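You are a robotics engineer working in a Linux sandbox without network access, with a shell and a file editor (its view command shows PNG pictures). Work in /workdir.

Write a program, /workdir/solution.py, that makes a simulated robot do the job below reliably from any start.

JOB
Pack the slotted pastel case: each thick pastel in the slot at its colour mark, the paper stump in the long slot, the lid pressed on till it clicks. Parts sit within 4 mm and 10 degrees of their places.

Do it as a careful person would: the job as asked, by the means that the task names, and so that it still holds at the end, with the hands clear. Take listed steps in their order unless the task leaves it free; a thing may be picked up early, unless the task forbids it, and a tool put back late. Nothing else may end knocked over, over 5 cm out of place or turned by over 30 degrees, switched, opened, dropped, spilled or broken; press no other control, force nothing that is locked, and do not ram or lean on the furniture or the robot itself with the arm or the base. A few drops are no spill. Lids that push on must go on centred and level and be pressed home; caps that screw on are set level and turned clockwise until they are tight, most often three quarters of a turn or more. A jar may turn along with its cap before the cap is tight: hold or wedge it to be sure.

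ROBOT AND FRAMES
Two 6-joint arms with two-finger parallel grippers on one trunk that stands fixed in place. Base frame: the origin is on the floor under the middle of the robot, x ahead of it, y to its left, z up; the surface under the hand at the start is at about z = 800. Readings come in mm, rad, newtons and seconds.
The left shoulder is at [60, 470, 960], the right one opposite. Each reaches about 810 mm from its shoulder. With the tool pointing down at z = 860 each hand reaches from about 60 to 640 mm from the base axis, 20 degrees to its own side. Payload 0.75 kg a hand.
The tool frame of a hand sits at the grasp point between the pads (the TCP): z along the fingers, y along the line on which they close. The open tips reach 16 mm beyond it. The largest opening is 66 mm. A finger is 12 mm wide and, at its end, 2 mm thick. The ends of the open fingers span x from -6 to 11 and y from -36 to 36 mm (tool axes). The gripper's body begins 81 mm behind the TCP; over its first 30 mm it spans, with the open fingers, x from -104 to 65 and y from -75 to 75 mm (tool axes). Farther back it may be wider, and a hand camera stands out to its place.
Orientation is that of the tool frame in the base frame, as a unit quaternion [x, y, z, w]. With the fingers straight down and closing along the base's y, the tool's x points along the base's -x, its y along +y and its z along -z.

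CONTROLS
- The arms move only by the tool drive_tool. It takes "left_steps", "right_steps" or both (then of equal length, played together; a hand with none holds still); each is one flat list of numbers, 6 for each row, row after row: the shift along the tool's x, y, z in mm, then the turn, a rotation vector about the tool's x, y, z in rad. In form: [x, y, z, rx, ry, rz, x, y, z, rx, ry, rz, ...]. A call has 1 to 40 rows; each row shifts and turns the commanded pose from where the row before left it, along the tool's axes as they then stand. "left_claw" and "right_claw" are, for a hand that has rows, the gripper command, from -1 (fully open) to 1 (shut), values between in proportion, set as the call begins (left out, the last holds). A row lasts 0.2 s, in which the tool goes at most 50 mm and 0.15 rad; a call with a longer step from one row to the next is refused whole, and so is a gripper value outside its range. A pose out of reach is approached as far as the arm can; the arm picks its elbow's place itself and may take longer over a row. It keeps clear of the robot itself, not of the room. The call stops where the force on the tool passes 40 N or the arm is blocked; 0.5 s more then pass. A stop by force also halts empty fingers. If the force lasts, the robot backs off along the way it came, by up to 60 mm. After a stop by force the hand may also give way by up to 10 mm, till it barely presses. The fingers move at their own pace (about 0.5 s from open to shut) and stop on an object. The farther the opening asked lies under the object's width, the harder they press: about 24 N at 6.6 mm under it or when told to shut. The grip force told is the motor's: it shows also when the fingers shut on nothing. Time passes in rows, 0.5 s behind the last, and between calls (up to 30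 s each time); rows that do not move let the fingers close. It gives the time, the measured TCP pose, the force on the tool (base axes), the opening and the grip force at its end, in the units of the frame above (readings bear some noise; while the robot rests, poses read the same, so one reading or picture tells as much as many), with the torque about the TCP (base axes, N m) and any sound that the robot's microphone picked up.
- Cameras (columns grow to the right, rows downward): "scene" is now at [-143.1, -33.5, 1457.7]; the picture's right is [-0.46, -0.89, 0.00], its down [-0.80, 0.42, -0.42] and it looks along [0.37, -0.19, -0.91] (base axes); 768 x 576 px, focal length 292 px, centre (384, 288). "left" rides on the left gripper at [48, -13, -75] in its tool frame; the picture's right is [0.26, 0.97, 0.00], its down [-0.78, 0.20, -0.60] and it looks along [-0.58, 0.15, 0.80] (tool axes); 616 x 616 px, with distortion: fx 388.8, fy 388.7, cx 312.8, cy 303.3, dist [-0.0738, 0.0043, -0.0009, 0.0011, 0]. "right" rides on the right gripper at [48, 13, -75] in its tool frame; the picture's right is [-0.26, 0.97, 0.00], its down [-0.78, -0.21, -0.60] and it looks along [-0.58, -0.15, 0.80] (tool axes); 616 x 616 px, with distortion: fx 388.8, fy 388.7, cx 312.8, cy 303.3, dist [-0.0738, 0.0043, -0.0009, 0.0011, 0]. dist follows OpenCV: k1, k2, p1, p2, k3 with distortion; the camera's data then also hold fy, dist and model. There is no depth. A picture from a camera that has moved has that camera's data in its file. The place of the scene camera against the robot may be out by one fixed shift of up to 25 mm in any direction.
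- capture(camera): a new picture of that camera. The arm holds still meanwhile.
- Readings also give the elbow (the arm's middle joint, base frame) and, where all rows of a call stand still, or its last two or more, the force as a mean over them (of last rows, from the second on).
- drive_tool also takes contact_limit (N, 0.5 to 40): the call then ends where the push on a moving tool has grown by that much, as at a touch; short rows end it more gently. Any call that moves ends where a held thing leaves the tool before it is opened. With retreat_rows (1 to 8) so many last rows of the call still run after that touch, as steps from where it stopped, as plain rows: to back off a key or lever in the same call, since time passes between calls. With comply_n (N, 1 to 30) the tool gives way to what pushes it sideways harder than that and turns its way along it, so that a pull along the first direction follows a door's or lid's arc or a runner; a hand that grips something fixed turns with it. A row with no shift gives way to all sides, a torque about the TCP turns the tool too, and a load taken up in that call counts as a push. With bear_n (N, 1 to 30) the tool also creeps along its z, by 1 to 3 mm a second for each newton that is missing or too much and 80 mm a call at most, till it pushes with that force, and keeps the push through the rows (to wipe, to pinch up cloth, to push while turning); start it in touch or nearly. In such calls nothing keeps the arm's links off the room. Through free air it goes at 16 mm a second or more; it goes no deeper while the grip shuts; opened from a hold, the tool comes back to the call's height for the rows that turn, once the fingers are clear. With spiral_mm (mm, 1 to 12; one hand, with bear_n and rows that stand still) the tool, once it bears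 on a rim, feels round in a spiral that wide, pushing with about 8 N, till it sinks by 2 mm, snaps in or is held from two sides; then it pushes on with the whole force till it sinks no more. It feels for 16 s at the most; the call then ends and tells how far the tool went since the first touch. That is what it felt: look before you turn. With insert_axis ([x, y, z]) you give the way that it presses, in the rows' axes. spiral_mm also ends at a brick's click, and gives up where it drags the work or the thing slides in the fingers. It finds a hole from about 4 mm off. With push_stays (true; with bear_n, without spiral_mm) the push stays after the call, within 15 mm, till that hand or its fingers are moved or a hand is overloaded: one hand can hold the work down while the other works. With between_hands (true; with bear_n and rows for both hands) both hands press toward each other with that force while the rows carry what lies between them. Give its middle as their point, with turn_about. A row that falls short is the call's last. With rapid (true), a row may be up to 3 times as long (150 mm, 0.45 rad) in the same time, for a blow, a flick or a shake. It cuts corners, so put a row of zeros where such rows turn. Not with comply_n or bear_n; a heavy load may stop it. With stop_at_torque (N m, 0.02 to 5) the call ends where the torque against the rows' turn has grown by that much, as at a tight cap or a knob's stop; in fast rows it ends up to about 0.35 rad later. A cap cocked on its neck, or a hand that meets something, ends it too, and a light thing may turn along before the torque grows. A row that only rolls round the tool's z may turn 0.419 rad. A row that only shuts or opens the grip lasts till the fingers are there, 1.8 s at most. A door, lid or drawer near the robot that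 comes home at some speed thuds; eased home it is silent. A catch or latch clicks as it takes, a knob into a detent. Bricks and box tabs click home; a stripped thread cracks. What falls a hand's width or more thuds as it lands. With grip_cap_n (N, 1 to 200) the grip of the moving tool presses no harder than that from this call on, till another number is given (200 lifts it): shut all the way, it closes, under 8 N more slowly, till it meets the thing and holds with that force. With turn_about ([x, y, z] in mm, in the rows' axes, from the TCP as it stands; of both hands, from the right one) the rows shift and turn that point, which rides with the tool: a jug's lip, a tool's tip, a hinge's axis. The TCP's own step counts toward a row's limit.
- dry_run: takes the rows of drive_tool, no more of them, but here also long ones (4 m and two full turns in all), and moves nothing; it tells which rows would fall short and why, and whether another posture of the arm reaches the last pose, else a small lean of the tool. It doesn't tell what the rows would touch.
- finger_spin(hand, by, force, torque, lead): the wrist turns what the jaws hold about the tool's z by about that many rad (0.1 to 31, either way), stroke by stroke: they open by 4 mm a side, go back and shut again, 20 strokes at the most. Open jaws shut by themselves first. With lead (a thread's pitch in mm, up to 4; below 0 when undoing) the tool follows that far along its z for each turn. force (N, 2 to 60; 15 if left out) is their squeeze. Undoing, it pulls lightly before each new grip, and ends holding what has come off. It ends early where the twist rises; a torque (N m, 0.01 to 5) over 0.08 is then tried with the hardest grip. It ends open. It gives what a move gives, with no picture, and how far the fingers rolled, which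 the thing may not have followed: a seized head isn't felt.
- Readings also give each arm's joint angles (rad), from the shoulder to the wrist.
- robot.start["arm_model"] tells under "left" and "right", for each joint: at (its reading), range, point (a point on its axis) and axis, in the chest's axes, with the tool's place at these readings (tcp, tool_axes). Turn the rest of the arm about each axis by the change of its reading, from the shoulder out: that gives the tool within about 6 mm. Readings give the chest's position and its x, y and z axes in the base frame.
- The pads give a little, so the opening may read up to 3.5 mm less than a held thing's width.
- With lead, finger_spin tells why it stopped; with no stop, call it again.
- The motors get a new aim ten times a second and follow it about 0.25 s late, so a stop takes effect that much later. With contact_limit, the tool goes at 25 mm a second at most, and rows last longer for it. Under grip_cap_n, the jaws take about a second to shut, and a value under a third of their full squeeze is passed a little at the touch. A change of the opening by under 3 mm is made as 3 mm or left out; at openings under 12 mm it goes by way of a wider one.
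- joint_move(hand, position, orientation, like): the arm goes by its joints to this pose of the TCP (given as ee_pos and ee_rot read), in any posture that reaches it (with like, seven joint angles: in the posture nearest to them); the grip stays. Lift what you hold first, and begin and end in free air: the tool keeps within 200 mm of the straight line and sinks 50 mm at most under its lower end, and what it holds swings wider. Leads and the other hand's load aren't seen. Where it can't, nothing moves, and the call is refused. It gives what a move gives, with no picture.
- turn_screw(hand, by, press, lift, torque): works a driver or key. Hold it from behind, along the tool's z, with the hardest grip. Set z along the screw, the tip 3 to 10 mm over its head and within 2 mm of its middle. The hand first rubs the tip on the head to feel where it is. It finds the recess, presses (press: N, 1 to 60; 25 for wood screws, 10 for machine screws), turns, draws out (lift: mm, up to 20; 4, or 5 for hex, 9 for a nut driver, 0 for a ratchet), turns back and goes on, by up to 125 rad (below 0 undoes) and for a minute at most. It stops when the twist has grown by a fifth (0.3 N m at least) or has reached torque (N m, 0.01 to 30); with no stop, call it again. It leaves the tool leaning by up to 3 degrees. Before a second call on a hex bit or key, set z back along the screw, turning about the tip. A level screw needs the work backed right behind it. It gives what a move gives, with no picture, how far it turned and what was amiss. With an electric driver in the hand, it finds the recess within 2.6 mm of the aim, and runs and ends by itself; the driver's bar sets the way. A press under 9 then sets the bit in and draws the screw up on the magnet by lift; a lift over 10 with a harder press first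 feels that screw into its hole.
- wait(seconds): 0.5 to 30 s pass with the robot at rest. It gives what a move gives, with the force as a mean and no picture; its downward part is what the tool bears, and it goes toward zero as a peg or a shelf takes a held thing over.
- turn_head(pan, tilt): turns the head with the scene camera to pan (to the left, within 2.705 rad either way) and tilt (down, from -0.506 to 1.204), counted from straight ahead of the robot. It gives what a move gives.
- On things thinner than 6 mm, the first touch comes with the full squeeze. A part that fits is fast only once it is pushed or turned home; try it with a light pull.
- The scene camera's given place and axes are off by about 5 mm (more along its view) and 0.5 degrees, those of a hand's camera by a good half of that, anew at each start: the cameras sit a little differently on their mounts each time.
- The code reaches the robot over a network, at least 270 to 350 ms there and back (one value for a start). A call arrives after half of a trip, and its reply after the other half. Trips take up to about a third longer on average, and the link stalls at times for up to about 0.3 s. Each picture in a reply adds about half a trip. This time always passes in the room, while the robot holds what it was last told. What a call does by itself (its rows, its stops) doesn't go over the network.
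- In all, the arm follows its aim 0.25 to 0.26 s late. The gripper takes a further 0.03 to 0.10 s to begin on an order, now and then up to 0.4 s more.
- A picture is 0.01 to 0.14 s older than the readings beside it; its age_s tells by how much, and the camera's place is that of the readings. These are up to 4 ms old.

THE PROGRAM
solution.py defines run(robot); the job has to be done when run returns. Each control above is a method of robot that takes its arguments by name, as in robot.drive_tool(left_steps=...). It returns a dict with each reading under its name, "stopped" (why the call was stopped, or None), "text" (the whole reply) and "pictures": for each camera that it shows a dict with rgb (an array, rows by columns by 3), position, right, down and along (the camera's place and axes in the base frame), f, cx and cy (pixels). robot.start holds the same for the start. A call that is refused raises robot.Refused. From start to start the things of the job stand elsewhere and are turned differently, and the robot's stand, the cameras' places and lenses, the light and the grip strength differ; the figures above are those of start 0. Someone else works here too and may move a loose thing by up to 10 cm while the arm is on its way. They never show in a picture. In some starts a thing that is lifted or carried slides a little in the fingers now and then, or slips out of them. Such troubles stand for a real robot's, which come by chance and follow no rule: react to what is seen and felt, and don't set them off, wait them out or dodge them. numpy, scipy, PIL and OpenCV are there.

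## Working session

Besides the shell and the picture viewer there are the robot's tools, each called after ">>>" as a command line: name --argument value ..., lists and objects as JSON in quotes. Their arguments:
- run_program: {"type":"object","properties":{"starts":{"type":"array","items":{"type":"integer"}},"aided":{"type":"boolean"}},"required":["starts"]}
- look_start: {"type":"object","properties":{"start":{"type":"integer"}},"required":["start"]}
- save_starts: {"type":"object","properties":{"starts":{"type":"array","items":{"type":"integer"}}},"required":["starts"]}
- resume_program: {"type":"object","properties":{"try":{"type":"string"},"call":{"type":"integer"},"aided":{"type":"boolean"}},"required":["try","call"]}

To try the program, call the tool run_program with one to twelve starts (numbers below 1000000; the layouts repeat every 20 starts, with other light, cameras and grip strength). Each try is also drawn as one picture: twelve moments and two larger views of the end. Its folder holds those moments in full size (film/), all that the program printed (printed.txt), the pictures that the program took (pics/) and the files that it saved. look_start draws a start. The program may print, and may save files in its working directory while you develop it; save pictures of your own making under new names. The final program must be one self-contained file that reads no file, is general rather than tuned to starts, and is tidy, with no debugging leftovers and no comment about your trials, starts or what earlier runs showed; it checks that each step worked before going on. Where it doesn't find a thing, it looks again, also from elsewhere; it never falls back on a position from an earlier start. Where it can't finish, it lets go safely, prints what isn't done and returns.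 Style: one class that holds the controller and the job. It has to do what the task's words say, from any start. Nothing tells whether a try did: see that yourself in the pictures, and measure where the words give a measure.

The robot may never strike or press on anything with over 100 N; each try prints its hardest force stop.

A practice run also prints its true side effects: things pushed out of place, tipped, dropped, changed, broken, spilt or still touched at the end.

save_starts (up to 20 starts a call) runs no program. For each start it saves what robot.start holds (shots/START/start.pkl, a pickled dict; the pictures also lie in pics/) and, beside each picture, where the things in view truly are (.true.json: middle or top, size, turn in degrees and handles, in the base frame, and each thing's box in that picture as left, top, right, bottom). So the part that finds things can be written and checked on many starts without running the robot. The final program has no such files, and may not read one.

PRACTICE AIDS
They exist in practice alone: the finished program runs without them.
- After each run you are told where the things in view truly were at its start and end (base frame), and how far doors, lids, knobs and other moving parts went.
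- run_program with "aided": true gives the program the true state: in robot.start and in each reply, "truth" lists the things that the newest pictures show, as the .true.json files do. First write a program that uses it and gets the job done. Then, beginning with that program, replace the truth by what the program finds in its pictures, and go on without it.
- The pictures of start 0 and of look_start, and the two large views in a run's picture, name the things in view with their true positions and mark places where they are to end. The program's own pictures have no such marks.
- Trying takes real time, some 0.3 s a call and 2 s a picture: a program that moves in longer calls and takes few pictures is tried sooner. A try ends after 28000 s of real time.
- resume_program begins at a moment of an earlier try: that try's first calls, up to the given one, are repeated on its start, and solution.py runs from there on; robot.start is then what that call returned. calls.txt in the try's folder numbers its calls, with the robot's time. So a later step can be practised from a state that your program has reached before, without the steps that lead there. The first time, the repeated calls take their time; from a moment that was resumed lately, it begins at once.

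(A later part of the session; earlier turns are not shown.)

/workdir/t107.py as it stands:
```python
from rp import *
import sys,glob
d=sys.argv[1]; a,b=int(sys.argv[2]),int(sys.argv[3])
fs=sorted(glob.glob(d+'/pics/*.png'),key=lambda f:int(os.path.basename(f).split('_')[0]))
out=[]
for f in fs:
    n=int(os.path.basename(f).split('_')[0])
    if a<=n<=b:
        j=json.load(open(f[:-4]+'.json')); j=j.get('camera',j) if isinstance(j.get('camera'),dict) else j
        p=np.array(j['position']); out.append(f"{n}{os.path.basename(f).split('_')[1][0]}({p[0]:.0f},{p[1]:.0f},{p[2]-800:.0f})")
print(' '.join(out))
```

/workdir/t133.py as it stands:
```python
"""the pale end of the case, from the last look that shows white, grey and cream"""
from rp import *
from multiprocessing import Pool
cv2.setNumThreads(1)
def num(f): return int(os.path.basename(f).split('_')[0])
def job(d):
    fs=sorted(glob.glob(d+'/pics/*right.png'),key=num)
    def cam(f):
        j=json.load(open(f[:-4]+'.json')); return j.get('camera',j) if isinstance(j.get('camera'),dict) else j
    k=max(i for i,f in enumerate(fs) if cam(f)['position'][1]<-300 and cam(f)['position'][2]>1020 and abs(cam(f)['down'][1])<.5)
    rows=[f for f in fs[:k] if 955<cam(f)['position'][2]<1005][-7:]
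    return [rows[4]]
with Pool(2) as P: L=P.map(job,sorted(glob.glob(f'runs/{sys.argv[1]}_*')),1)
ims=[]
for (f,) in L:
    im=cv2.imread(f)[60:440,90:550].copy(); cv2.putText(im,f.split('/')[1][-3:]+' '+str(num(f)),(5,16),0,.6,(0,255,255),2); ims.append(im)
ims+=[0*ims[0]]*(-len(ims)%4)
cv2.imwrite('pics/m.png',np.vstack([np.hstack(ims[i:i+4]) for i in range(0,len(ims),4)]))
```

>>> run_program --starts '[312,313,314,315,316,317,318,319,323,329,331,344]'

```text
start 312: the program ran to its end; ended at 1346 s after 745 calls; force stops 0; side effects: none; picture: runs/023_start312/film.png
truly, at the start (base frame, mm): slotted pastel case middle [402.0, -106.0, 810.0], turned 84.0 degrees; thick cream pastel middle [373.0, 137.0, 814.0], turned 0.0 degrees; thick yellow pastel middle [500.0, 289.0, 811.0], turned -4.0 degrees; thick pink pastel middle [447.0, 137.0, 814.0], turned 0.0 degrees; thick orange pastel middle [373.0, 293.0, 814.0], turned 0.0 degrees; thick red pastel middle [373.0, 254.0, 814.0], turned 0.0 degrees; thick brown pastel middle [373.0, 176.0, 814.0], turned 0.0 degrees; thick white pastel middle [447.0, 215.0, 814.0], turned 0.0 degrees; thick grey pastel middle [447.0, 254.0, 814.0], turned 0.0 degrees; thick teal pastel middle [323.0, 220.0, 808.0], turned -99.0 degrees; thick blue pastel middle [373.0, 98.0, 814.0], turned 0.0 degrees; thick purple pastel middle [447.0, 176.0, 814.0], turned 0.0 degrees; thick black pastel middle [500.0, 80.0, 808.0], turned -118.0 degrees; thick paper stump middle [410.0, 334.0, 814.0], turned 0.0 degrees; pastel case lid middle [430.0, -417.0, 821.0], turned -86.0 degrees; ribbed sorting board middle [410.0, 215.0, 805.0], turned -90.0 degrees
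truly, at the end (base frame, mm): slotted pastel case middle [403.0, -105.0, 810.0], turned 84.0 degrees; thick grey pastel middle [355.0, -170.0, 817.0], turned -6.0 degrees; thick teal pastel middle [359.0, -138.0, 817.0], turned 176.0 degrees; thick blue pastel middle [361.0, -101.0, 817.0], turned -1.0 degrees; thick purple pastel middle [367.0, -68.0, 817.0], turned -7.0 degrees; thick black pastel middle [371.0, -30.0, 817.0], turned 173.0 degrees; thick paper stump middle [413.0, 1.0, 817.0], turned -6.0 degrees; pastel case lid middle [403.0, -105.0, 838.0], turned -96.0 degrees; ribbed sorting board middle [411.0, 210.0, 805.0], turned -90.0 degrees; cream pastel middle [588.0, -324.0, 807.0], turned -52.0 degrees; blank pastel card middle [655.0, 345.0, 803.0], turned -88.0 degrees; graphite stick middle [571.0, -91.0, 803.0], turned 122.0 degrees; sunset painting middle [681.0, -302.0, 808.0], turned -63.0 degrees; blending stump middle [625.0, 121.0, 805.0], turned -6.0 degrees; oak moulding sample middle [580.0, -45.0, 805.0], turned 108.0 degrees; pencil middle [640.0, 95.0, 804.0], turned 3.0 degrees
The case is packed and shut.

start 313: the program ran to its end; ended at 1557 s after 845 calls; force stops 0; side effects: none; picture: runs/023_start313/film.png
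truly, at the start (base frame, mm): slotted pastel case middle [438.0, -205.0, 810.0], turned -93.0 degrees; thick cream pastel middle [337.0, 31.0, 814.0], turned 0.0 degrees; thick yellow pastel middle [411.0, 187.0, 814.0], turned 0.0 degrees; thick pink pastel middle [494.0, 57.0, 808.0], turned 94.0 degrees; thick orange pastel middle [337.0, 187.0, 814.0], turned 0.0 degrees; thick red pastel middle [337.0, 148.0, 814.0], turned 0.0 degrees; thick brown pastel middle [337.0, 70.0, 814.0], turned 0.0 degrees; thick white pastel middle [411.0, 109.0, 814.0], turned 0.0 degrees; thick grey pastel middle [411.0, 148.0, 814.0], turned 0.0 degrees; thick teal pastel middle [337.0, 109.0, 814.0], turned 0.0 degrees; thick blue pastel middle [337.0, -8.0, 814.0], turned 0.0 degrees; thick purple pastel middle [411.0, 70.0, 814.0], turned 0.0 degrees; thick black pastel middle [495.0, -15.0, 808.0], turned 91.0 degrees; thick paper stump middle [374.0, 228.0, 814.0], turned 0.0 degrees; pastel case lid middle [420.0, -519.0, 821.0], turned -82.0 degrees; ribbed sorting board middle [374.0, 109.0, 805.0], turned -90.0 degrees
truly, at the end (base frame, mm): slotted pastel case middle [438.0, -205.0, 810.0], turned -93.0 degrees; thick cream pastel middle [404.0, -95.0, 817.0], turned -4.0 degrees; thick yellow pastel middle [402.0, -130.0, 817.0], turned -3.0 degrees; thick pink pastel middle [399.0, -168.0, 817.0], turned 177.0 degrees; thick orange pastel middle [398.0, -206.0, 818.0], turned -3.0 degrees; thick red pastel middle [398.0, -241.0, 818.0], turned -5.0 degrees; thick brown pastel middle [395.0, -276.0, 818.0], turned -2.0 degrees; pastel case lid middle [438.0, -205.0, 838.0], turned -93.0 degrees; ribbed sorting board middle [374.0, 112.0, 805.0], turned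 -91.0 degrees; cream pastel middle [588.0, -424.0, 807.0], turned -52.0 degrees; oak moulding sample middle [580.0, -145.0, 805.0], turned 108.0 degrees; blank pastel card middle [655.0, 245.0, 803.0], turned -88.0 degrees; walnut moulding sample middle [626.0, -149.0, 805.0], turned 108.0 degrees; sunset painting middle [681.0, -402.0, 808.0], turned -63.0 degrees; microfibre cloth middle [680.0, 473.0, 811.0], its own corners [[598.0, 551.0, 803.0], [596.0, 541.0, 809.0], [584.0, 535.0, 812.0], [605.0, 552.0, 820.0]], 27% lying open; sanding block middle [672.0, -154.0, 810.0], turned -89.0 degrees
Setback: the brown pastel does not seem to lie in its slot.
The case is packed and shut.

start 314: the program ran to its end; ended at 1443 s after 804 calls; force stops 0; side effects: none; picture: runs/023_start314/film.png
truly, at the start (base frame, mm): slotted pastel case middle [487.0, -195.0, 810.0], turned 86.0 degrees; thick cream pastel middle [450.0, 27.0, 814.0], turned 2.0 degrees; thick yellow pastel middle [517.0, 186.0, 814.0], turned 2.0 degrees; thick pink pastel middle [524.0, 30.0, 814.0], turned 2.0 degrees; thick orange pastel middle [443.0, 183.0, 814.0], turned 2.0 degrees; thick red pastel middle [445.0, 144.0, 814.0], turned 2.0 degrees; thick brown pastel middle [448.0, 66.0, 814.0], turned 2.0 degrees; thick white pastel middle [520.0, 108.0, 814.0], turned 2.0 degrees; thick grey pastel middle [519.0, 147.0, 814.0], turned 2.0 degrees; thick teal pastel middle [446.0, 105.0, 814.0], turned 2.0 degrees; thick blue pastel middle [451.0, -12.0, 814.0], turned 2.0 degrees; thick purple pastel middle [522.0, 69.0, 814.0], turned 2.0 degrees; thick black pastel middle [525.0, -9.0, 814.0], turned 2.0 degrees; thick paper stump middle [478.0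, 225.0, 814.0], turned 2.0 degrees; pastel case lid middle [506.0, -502.0, 821.0], turned 84.0 degrees; ribbed sorting board middle [483.0, 106.0, 805.0], turned -88.0 degrees
truly, at the end (base frame, mm): slotted pastel case middle [487.0, -195.0, 810.0], turned 86.0 degrees; thick teal pastel middle [444.0, -228.0, 817.0], turned -3.0 degrees; thick blue pastel middle [446.0, -192.0, 817.0], turned -5.0 degrees; thick purple pastel middle [450.0, -157.0, 817.0], turned -5.0 degrees; pastel case lid middle [487.0, -195.0, 838.0], turned 86.0 degrees; ribbed sorting board middle [483.0, 107.0, 805.0], turned -88.0 degrees; cream pastel middle [688.0, -424.0, 807.0], turned -52.0 degrees; graphite stick middle [671.0, -191.0, 803.0], turned 122.0 degrees; oak moulding sample middle [680.0, -145.0, 805.0], turned 108.0 degrees
The case is packed and shut.

start 315: the program ran to its end; ended at 1438 s after 792 calls; force stops 0; side effects: none; picture: runs/023_start315/film.png
truly, at the start (base frame, mm): slotted pastel case middle [368.0, -94.0, 810.0], turned 104.0 degrees; thick cream pastel middle [350.0, 155.0, 814.0], turned 6.0 degrees; thick yellow pastel middle [409.0, 317.0, 814.0], turned 6.0 degrees; thick pink pastel middle [424.0, 162.0, 814.0], turned 6.0 degrees; thick orange pastel middle [335.0, 310.0, 814.0], turned 6.0 degrees; thick red pastel middle [339.0, 271.0, 814.0], turned 6.0 degrees; thick brown pastel middle [346.0, 194.0, 814.0], turned 6.0 degrees; thick white pastel middle [416.0, 240.0, 814.0], turned 6.0 degrees; thick grey pastel middle [412.0, 278.0, 814.0], turned 6.0 degrees; thick teal pastel middle [271.0, 243.0, 808.0], turned -80.0 degrees; thick blue pastel middle [354.0, 116.0, 814.0], turned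 6.0 degrees; thick purple pastel middle [420.0, 201.0, 814.0], turned 6.0 degrees; thick black pastel middle [427.0, 123.0, 814.0], turned 6.0 degrees; thick paper stump middle [368.0, 354.0, 814.0], turned 6.0 degrees; pastel case lid middle [334.0, -410.0, 821.0], turned 97.0 degrees; ribbed sorting board middle [379.0, 236.0, 805.0], turned -84.0 degrees
truly, at the end (base frame, mm): slotted pastel case middle [368.0, -94.0, 810.0], turned 104.0 degrees; pastel case lid middle [368.0, -94.0, 838.0], turned 104.0 degrees; ribbed sorting board middle [378.0, 234.0, 805.0], turned -85.0 degrees; cream pastel middle [538.0, -324.0, 807.0], turned -52.0 degrees; blank pastel card middle [605.0, 345.0, 803.0], turned -88.0 degrees; graphite stick middle [521.0, -91.0, 803.0], turned 122.0 degrees; sunset painting middle [631.0, -302.0, 808.0], turned -63.0 degrees; blending stump middle [575.0, 121.0, 805.0], turned -6.0 degrees; fixative pump middle [670.0, 175.0, 996.0], slid to -0.0 (shut 0.0, open 6.0); pencil middle [590.0, 95.0, 804.0], turned 3.0 degrees; oak moulding sample middle [530.0, -45.0, 805.0], turned 108.0 degrees; fixative bottle middle [670.0, 175.0, 890.0], turned -90.0 degrees; terracotta pastel middle [672.0, -482.0, 811.0], turned -92.0 degrees; walnut moulding sample middle [576.0, -49.0, 805.0], turned 108.0 degrees; brown pastel middle [663.0, -522.0, 813.0], turned -119.0 degrees; microfibre cloth middle [630.0, 573.0, 811.0], its own corners [[548.0, 651.0, 803.0], [546.0, 641.0, 809.0], [534.0, 635.0, 812.0], [555.0, 652.0, 820.0]], 27% lying open
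truly, parts that move: fixative pump slides from 0 (shut) to 6 (open) mm: -0 at the start, -0 to -0 on the way, -0 at the end
Setback: the red pastel is not where it was.
The case is packed and shut.

start 316: the program ran to its end; ended at 1519 s after 866 calls; force stops 0; side effects: none; picture: runs/023_start316/film.png
truly, at the start (base frame, mm): slotted pastel case middle [534.0, -44.0, 810.0], turned -83.0 degrees; thick cream pastel middle [470.0, 204.0, 814.0], turned 2.0 degrees; thick yellow pastel middle [600.0, 314.0, 808.0], turned 90.0 degrees; thick pink pastel middle [544.0, 207.0, 814.0], turned 2.0 degrees; thick orange pastel middle [466.0, 360.0, 814.0], turned 2.0 degrees; thick red pastel middle [467.0, 321.0, 814.0], turned 2.0 degrees; thick brown pastel middle [469.0, 244.0, 814.0], turned 2.0 degrees; thick white pastel middle [541.0, 285.0, 814.0], turned 2.0 degrees; thick grey pastel middle [541.0, 324.0, 814.0], turned 2.0 degrees; thick teal pastel middle [467.0, 283.0, 814.0], turned 2.0 degrees; thick blue pastel middle [471.0, 165.0, 814.0], turned 2.0 degrees; thick purple pastel middle [543.0, 246.0, 814.0], turned 2.0 degrees; thick black pastel middle [545.0, 168.0, 814.0], turned 2.0 degrees; thick paper stump middle [501.0, 403.0, 814.0], turned 2.0 degrees; pastel case lid middle [547.0, -356.0, 821.0], turned -92.0 degrees; ribbed sorting board middle [505.0, 284.0, 805.0], turned -88.0 degrees
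truly, at the end (base frame, mm): slotted pastel case middle [536.0, -41.0, 810.0], turned -84.0 degrees; pastel case lid middle [536.0, -41.0, 838.0], turned -84.0 degrees; ribbed sorting board middle [502.0, 282.0, 805.0], turned -89.0 degrees; cream pastel middle [688.0, -274.0, 807.0], turned -52.0 degrees
The case is packed and shut.

start 317: the program ran to its end; ended at 1271 s after 724 calls; force stops 0; side effects: none; picture: runs/023_start317/film.png
truly, at the start (base frame, mm): slotted pastel case middle [372.0, -154.0, 810.0], turned -98.0 degrees; thick cream pastel middle [303.0, 83.0, 814.0], turned -5.0 degrees; thick yellow pastel middle [391.0, 232.0, 814.0], turned -5.0 degrees; thick pink pastel middle [376.0, 76.0, 814.0], turned -5.0 degrees; thick orange pastel middle [317.0, 238.0, 814.0], turned -5.0 degrees; thick red pastel middle [313.0, 199.0, 814.0], turned -5.0 degrees; thick brown pastel middle [306.0, 122.0, 814.0], turned -5.0 degrees; thick white pastel middle [383.0, 154.0, 814.0], turned -5.0 degrees; thick grey pastel middle [387.0, 193.0, 814.0], turned -5.0 degrees; thick teal pastel middle [309.0, 161.0, 814.0], turned -5.0 degrees; thick blue pastel middle [299.0, 44.0, 814.0], turned -5.0 degrees; thick purple pastel middle [380.0, 115.0, 814.0], turned -5.0 degrees; thick black pastel middle [419.0, 28.0, 812.0], turned -29.0 degrees; thick paper stump middle [357.0, 276.0, 814.0], turned -5.0 degrees; pastel case lid middle [389.0, -460.0, 821.0], turned -93.0 degrees; ribbed sorting board middle [346.0, 157.0, 805.0], turned -95.0 degrees
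truly, at the end (base frame, mm): slotted pastel case middle [372.0, -154.0, 810.0], turned -98.0 degrees; thick cream pastel middle [347.0, -42.0, 817.0], turned -8.0 degrees; thick yellow pastel middle [341.0, -78.0, 817.0], turned -8.0 degrees; thick pink pastel middle [338.0, -113.0, 817.0], turned -5.0 degrees; thick orange pastel middle [333.0, -151.0, 818.0], turned -9.0 degrees; thick red pastel middle [330.0, -184.0, 818.0], turned -9.0 degrees; thick brown pastel middle [324.0, -220.0, 818.0], turned -7.0 degrees; pastel case lid middle [372.0, -154.0, 838.0], turned -98.0 degrees; ribbed sorting board middle [348.0, 159.0, 805.0], turned -96.0 degrees; cream pastel middle [538.0, -374.0, 807.0], turned -52.0 degrees; blank pastel card middle [605.0, 295.0, 803.0], turned -88.0 degrees; sunset painting middle [631.0, -352.0, 808.0], turned -63.0 degrees; oak moulding sample middle [530.0, -95.0, 805.0], turned 108.0 degrees; walnut moulding sample middle [576.0, -99.0, 805.0], turned 108.0 degrees; blending stump middle [575.0, 71.0, 805.0], turned -6.0 degrees; microfibre cloth middle [630.0, 523.0, 811.0], its own corners [[548.0, 601.0, 803.0], [546.0, 591.0, 809.0], [534.0, 585.0, 812.0], [555.0, 602.0, 820.0]], 27% lying open
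The case is packed and shut.

start 318: the program ran to its end; ended at 1469 s after 824 calls; force stops 0; side effects: none; picture: runs/023_start318/film.png
truly, at the start (base frame, mm): slotted pastel case middle [469.0, -210.0, 810.0], turned -87.0 degrees; thick cream pastel middle [441.0, 43.0, 814.0], turned 12.0 degrees; thick yellow pastel middle [482.0, 210.0, 814.0], turned 12.0 degrees; thick pink pastel middle [513.0, 58.0, 814.0], turned 12.0 degrees; thick orange pastel middle [409.0, 195.0, 814.0], turned 12.0 degrees; thick red pastel middle [417.0, 157.0, 814.0], turned 12.0 degrees; thick brown pastel middle [433.0, 81.0, 814.0], turned 12.0 degrees; thick white pastel middle [497.0, 134.0, 814.0], turned 12.0 degrees; thick grey pastel middle [490.0, 172.0, 814.0], turned 12.0 degrees; thick teal pastel middle [425.0, 119.0, 814.0], turned 12.0 degrees; thick blue pastel middle [449.0, 4.0, 814.0], turned 12.0 degrees; thick purple pastel middle [506.0, 96.0, 814.0], turned 12.0 degrees; thick black pastel middle [541.0, -26.0, 808.0], turned 23.0 degrees; thick paper stump middle [437.0, 243.0, 814.0], turned 12.0 degrees; pastel case lid middle [463.0, -513.0, 821.0], turned -92.0 degrees; ribbed sorting board middle [461.0, 126.0, 805.0], turned -78.0 degrees
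truly, at the end (base frame, mm): slotted pastel case middle [469.0, -210.0, 810.0], turned -87.0 degrees; pastel case lid middle [469.0, -210.0, 838.0], turned -87.0 degrees; ribbed sorting board middle [461.0, 128.0, 805.0], turned -79.0 degrees; cream pastel middle [638.0, -424.0, 807.0], turned -52.0 degrees; graphite stick middle [621.0, -191.0, 803.0], turned 122.0 degrees; oak moulding sample middle [630.0, -145.0, 805.0], turned 108.0 degrees; blank pastel card middle [705.0, 245.0, 803.0], turned -88.0 degrees; walnut moulding sample middle [676.0, -149.0, 805.0], turned 108.0 degrees
The case is packed and shut.

start 319: the program ran to its end; ended at 1561 s after 852 calls; force stops 1, the hardest at 45 N; side effects: none; picture: runs/023_start319/film.png
truly, at the start (base frame, mm): slotted pastel case middle [474.0, -155.0, 810.0], turned -95.0 degrees; thick cream pastel middle [442.0, 116.0, 814.0], turned 7.0 degrees; thick yellow pastel middle [495.0, 280.0, 814.0], turned 7.0 degrees; thick pink pastel middle [515.0, 125.0, 814.0], turned 7.0 degrees; thick orange pastel middle [422.0, 270.0, 814.0], turned 7.0 degrees; thick red pastel middle [427.0, 231.0, 814.0], turned 7.0 degrees; thick brown pastel middle [437.0, 154.0, 814.0], turned 7.0 degrees; thick white pastel middle [505.0, 203.0, 814.0], turned 7.0 degrees; thick grey pastel middle [500.0, 241.0, 814.0], turned 7.0 degrees; thick teal pastel middle [431.0, 193.0, 814.0], turned 7.0 degrees; thick blue pastel middle [447.0, 77.0, 814.0], turned 7.0 degrees; thick purple pastel middle [510.0, 164.0, 814.0], turned 7.0 degrees; thick black pastel middle [520.0, 86.0, 814.0], turned 7.0 degrees; thick paper stump middle [453.0, 316.0, 814.0], turned 7.0 degrees; pastel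 case lid middle [426.0, -453.0, 821.0], turned -89.0 degrees; ribbed sorting board middle [468.0, 198.0, 805.0], turned -83.0 degrees
truly, at the end (base frame, mm): slotted pastel case middle [474.0, -155.0, 810.0], turned -95.0 degrees; thick cream pastel middle [444.0, -44.0, 817.0], turned -4.0 degrees; thick yellow pastel middle [441.0, -82.0, 817.0], turned -3.0 degrees; thick pink pastel middle [436.0, -115.0, 817.0], turned -5.0 degrees; thick orange pastel middle [435.0, -153.0, 817.0], turned -4.0 degrees; thick red pastel middle [431.0, -187.0, 817.0], turned -3.0 degrees; thick brown pastel middle [427.0, -224.0, 818.0], turned -6.0 degrees; pastel case lid middle [474.0, -155.0, 838.0], turned -95.0 degrees; ribbed sorting board middle [469.0, 199.0, 805.0], turned -86.0 degrees; cream pastel middle [638.0, -374.0, 807.0], turned -52.0 degrees; oak moulding sample middle [630.0, -95.0, 805.0], turned 108.0 degrees; blank pastel card middle [705.0, 295.0, 803.0], turned -88.0 degrees; sunset painting middle [731.0, -352.0, 808.0], turned -63.0 degrees
The case is packed and shut.

start 323: the program ran to its end; ended at 1483 s after 815 calls; force stops 0; side effects: none; picture: runs/023_start323/film.png
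truly, at the start (base frame, mm): slotted pastel case middle [491.0, -133.0, 810.0], turned -93.0 degrees; thick cream pastel middle [443.0, 114.0, 814.0], turned 11.0 degrees; thick yellow pastel middle [486.0, 282.0, 814.0], turned 11.0 degrees; thick pink pastel middle [515.0, 128.0, 814.0], turned 11.0 degrees; thick orange pastel middle [414.0, 268.0, 814.0], turned 11.0 degrees; thick red pastel middle [421.0, 229.0, 814.0], turned 11.0 degrees; thick brown pastel middle [435.0, 153.0, 814.0], turned 11.0 degrees; thick white pastel middle [500.0, 205.0, 814.0], turned 11.0 degrees; thick grey pastel middle [493.0, 243.0, 814.0], turned 11.0 degrees; thick teal pastel middle [428.0, 191.0, 814.0], turned 11.0 degrees; thick blue pastel middle [450.0, 76.0, 814.0], turned 11.0 degrees; thick purple pastel middle [508.0, 166.0, 814.0], turned 11.0 degrees; thick black pastel middle [522.0, 90.0, 814.0], turned 11.0 degrees; thick paper stump middle [442.0, 315.0, 814.0], turned 11.0 degrees; pastel case lid middle [479.0, -444.0, 821.0], turned -101.0 degrees; ribbed sorting board middle [464.0, 198.0, 805.0], turned -79.0 degrees
truly, at the end (base frame, mm): slotted pastel case middle [491.0, -133.0, 810.0], turned -93.0 degrees; thick red pastel middle [451.0, -170.0, 818.0], turned -3.0 degrees; thick brown pastel middle [448.0, -204.0, 818.0], turned 0.0 degrees; pastel case lid middle [491.0, -133.0, 838.0], turned -93.0 degrees; ribbed sorting board middle [465.0, 195.0, 805.0], turned -79.0 degrees; cream pastel middle [638.0, -374.0, 807.0], turned -52.0 degrees; blank pastel card middle [705.0, 295.0, 803.0], turned -88.0 degrees; oak moulding sample middle [630.0, -95.0, 805.0], turned 108.0 degrees
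The case is packed and shut.

start 329: the program ran to its end; ended at 1764 s after 934 calls; force stops 0; side effects: none; picture: runs/023_start329/film.png
truly, at the start (base frame, mm): slotted pastel case middle [534.0, -107.0, 810.0], turned -93.0 degrees; thick cream pastel middle [453.0, 159.0, 814.0], turned -4.0 degrees; thick yellow pastel middle [538.0, 309.0, 814.0], turned -4.0 degrees; thick pink pastel middle [597.0, 147.0, 808.0], turned 79.0 degrees; thick orange pastel middle [465.0, 314.0, 814.0], turned -4.0 degrees; thick red pastel middle [461.0, 275.0, 814.0], turned -4.0 degrees; thick brown pastel middle [456.0, 198.0, 814.0], turned -4.0 degrees; thick white pastel middle [532.0, 231.0, 814.0], turned -4.0 degrees; thick grey pastel middle [535.0, 270.0, 814.0], turned -4.0 degrees; thick teal pastel middle [458.0, 237.0, 814.0], turned -4.0 degrees; thick blue pastel middle [429.0, 85.0, 811.0], turned -66.0 degrees; thick purple pastel middle [530.0, 192.0, 814.0], turned -4.0 degrees; thick black pastel middle [523.0, 114.0, 814.0], turned -4.0 degrees; thick paper stump middle [504.0, 352.0, 814.0], turned -4.0 degrees; pastel case lid middle [528.0, -414.0, 821.0], turned -94.0 degrees; ribbed sorting board middle [495.0, 234.0, 805.0], turned -94.0 degrees
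truly, at the end (base frame, mm): slotted pastel case middle [534.0, -107.0, 810.0], turned -93.0 degrees; thick pink pastel middle [496.0, -71.0, 818.0], turned -2.0 degrees; thick orange pastel middle [494.0, -104.0, 817.0], turned -2.0 degrees; thick red pastel middle [494.0, -143.0, 818.0], turned -3.0 degrees; thick brown pastel middle [489.0, -176.0, 818.0], turned 3.0 degrees; pastel case lid middle [534.0, -107.0, 838.0], turned -93.0 degrees; ribbed sorting board middle [496.0, 230.0, 805.0], turned -98.0 degrees; cream pastel middle [688.0, -324.0, 807.0], turned -52.0 degrees
Setback: the yellow pastel does not seem to lie in its slot.
The case is packed and shut.

start 331: the program ran to its end; ended at 1524 s after 809 calls; force stops 0; side effects: none; picture: runs/023_start331/film.png
truly, at the start (base frame, mm): slotted pastel case middle [488.0, -161.0, 810.0], turned -98.0 degrees; thick cream pastel middle [393.0, 102.0, 814.0], turned 0.0 degrees; thick yellow pastel middle [466.0, 258.0, 814.0], turned 0.0 degrees; thick pink pastel middle [467.0, 102.0, 814.0], turned 0.0 degrees; thick orange pastel middle [392.0, 258.0, 814.0], turned 0.0 degrees; thick red pastel middle [392.0, 219.0, 814.0], turned 0.0 degrees; thick brown pastel middle [392.0, 141.0, 814.0], turned 0.0 degrees; thick white pastel middle [466.0, 180.0, 814.0], turned 0.0 degrees; thick grey pastel middle [466.0, 219.0, 814.0], turned 0.0 degrees; thick teal pastel middle [392.0, 180.0, 814.0], turned 0.0 degrees; thick blue pastel middle [393.0, 63.0, 814.0], turned 0.0 degrees; thick purple pastel middle [467.0, 141.0, 814.0], turned 0.0 degrees; thick black pastel middle [489.0, 31.0, 808.0], turned 178.0 degrees; thick paper stump middle [429.0, 299.0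, 814.0], turned 0.0 degrees; pastel case lid middle [490.0, -460.0, 821.0], turned -90.0 degrees; ribbed sorting board middle [429.0, 180.0, 805.0], turned -90.0 degrees
truly, at the end (base frame, mm): slotted pastel case middle [488.0, -161.0, 810.0], turned -98.0 degrees; thick cream pastel middle [462.0, -48.0, 817.0], turned -7.0 degrees; thick yellow pastel middle [457.0, -84.0, 817.0], turned -5.0 degrees; thick pink pastel middle [454.0, -122.0, 817.0], turned -9.0 degrees; thick orange pastel middle [447.0, -154.0, 817.0], turned -8.0 degrees; thick red pastel middle [445.0, -192.0, 818.0], turned -9.0 degrees; thick brown pastel middle [439.0, -228.0, 818.0], turned -3.0 degrees; pastel case lid middle [488.0, -161.0, 838.0], turned -98.0 degrees; ribbed sorting board middle [430.0, 176.0, 805.0], turned -89.0 degrees; cream pastel middle [638.0, -374.0, 807.0], turned -52.0 degrees; graphite stick middle [621.0, -141.0, 803.0], turned 122.0 degrees; blank pastel card middle [705.0, 295.0, 803.0], turned -88.0 degrees; oak moulding sample middle [630.0, -95.0, 805.0], turned 108.0 degrees; sunset painting middle [731.0, -352.0, 808.0], turned -63.0 degrees
Setback: the right arm was stopped: stopped in row 5 (right hand): the held thing left the tool; the commanded pose is now the measured one.
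The case is packed and shut.

start 344: the program ran to its end; ended at 1412 s after 764 calls; force stops 0; side effects: none; picture: runs/023_start344/film.png
truly, at the start (base frame, mm): slotted pastel case middle [462.0, -161.0, 810.0], turned -97.0 degrees; thick cream pastel middle [392.0, 91.0, 814.0], turned -7.0 degrees; thick yellow pastel middle [484.0, 238.0, 814.0], turned -7.0 degrees; thick pink pastel middle [466.0, 83.0, 814.0], turned -7.0 degrees; thick orange pastel middle [411.0, 246.0, 814.0], turned -7.0 degrees; thick red pastel middle [406.0, 207.0, 814.0], turned -7.0 degrees; thick brown pastel middle [397.0, 130.0, 814.0], turned -7.0 degrees; thick white pastel middle [474.0, 160.0, 814.0], turned -7.0 degrees; thick grey pastel middle [523.0, 196.0, 813.0], turned -3.0 degrees; thick teal pastel middle [401.0, 169.0, 814.0], turned -7.0 degrees; thick blue pastel middle [366.0, -6.0, 808.0], turned 157.0 degrees; thick purple pastel middle [470.0, 121.0, 814.0], turned -7.0 degrees; thick black pastel middle [484.0, -17.0, 808.0], turned 173.0 degrees; thick paper stump middle [452.0, 283.0, 814.0], turned -7.0 degrees; pastel case lid middle [468.0, -468.0, 821.0], turned -88.0 degrees; ribbed sorting board middle [438.0, 165.0, 805.0], turned -97.0 degrees
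truly, at the end (base frame, mm): slotted pastel case middle [462.0, -161.0, 810.0], turned -97.0 degrees; thick cream pastel middle [434.0, -50.0, 817.0], turned -6.0 degrees; thick yellow pastel middle [431.0, -84.0, 817.0], turned -6.0 degrees; thick pink pastel middle [426.0, -121.0, 817.0], turned -6.0 degrees; thick orange pastel middle [423.0, -155.0, 817.0], turned -7.0 degrees; thick red pastel middle [420.0, -190.0, 817.0], turned -6.0 degrees; thick brown pastel middle [413.0, -229.0, 818.0], turned -5.0 degrees; pastel case lid middle [462.0, -161.0, 838.0], turned -97.0 degrees; ribbed sorting board middle [438.0, 166.0, 805.0], turned -97.0 degrees; cream pastel middle [638.0, -374.0, 807.0], turned -52.0 degrees; graphite stick middle [621.0, -141.0, 803.0], turned 122.0 degrees; blank pastel card middle [705.0, 295.0, 803.0], turned -88.0 degrees; oak moulding sample middle [630.0, -95.0, 805.0], turned 108.0 degrees; sunset painting middle [731.0, -352.0, 808.0], turned -63.0 degrees
The case is packed and shut.
```

```bash
cd /workdir && OMP_NUM_THREADS=1 timeout 500 python t106.py 023 && cp pics/m.png pics/top023.png; python t133.py 023 && cp pics/m.png pics/pale023.png; grep -n -i "stop" runs/023_start319/calls.txt runs/023_start331/calls.txt runs/022_start305/calls.txt | cut -c1-220; tail -3 runs/023_start319/calls.txt; python t107.py runs/023_start331 700 880
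```

```text
850 1552.0 s drive_tool
851 1555.9 s drive_tool
852 1560.7 s drive_tool
706l(395,280,135) 709l(391,63,121) 711r(359,-103,146) 713r(361,-83,134) 721r(410,-247,135) 723r(406,-248,123) 725r(420,-142,257) 727r(406,-249,120) 734r(404,-247,149) 736r(420,-142,258) 738r(408,-246,192) 740r(417,-178,193) 742r(427,-108,195) 744r(414,-64,184) 747r(475,-105,181) 749r(486,-170,186) 751r(495,-245,191) 753r(471,-112,126) 766r(408,-138,131) 780r(421,-143,259) 782r(408,-247,192) 784r(416,-178,196) 786r(427,-108,196) 788r(414,-64,185) 790r(476,-105,181) 792r(486,-170,185) 794r(494,-246,193) 796r(433,-436,254) 798r(468,-207,243) 800r(477,-510,221) 802r(477,-509,147) 804r(475,-508,138) 815r(424,-425,315) 817r(421,-140,254) 819r(406,-261,190) 821r(414,-190,192) 823r(425,-121,192) 825r(410,-78,178) 827r(472,-118,177) 829r(482,-184,185) 831r(491,-258,192) 833r(434,-434,257) 835r(469,-208,241) 837r(476,-509,223) 839r(476,-509,148) 841r(476,-509,138) 849r(477,-509,148) 851r(468,-209,151) 854l(336,20,209) 856r(470,-208,139)
```

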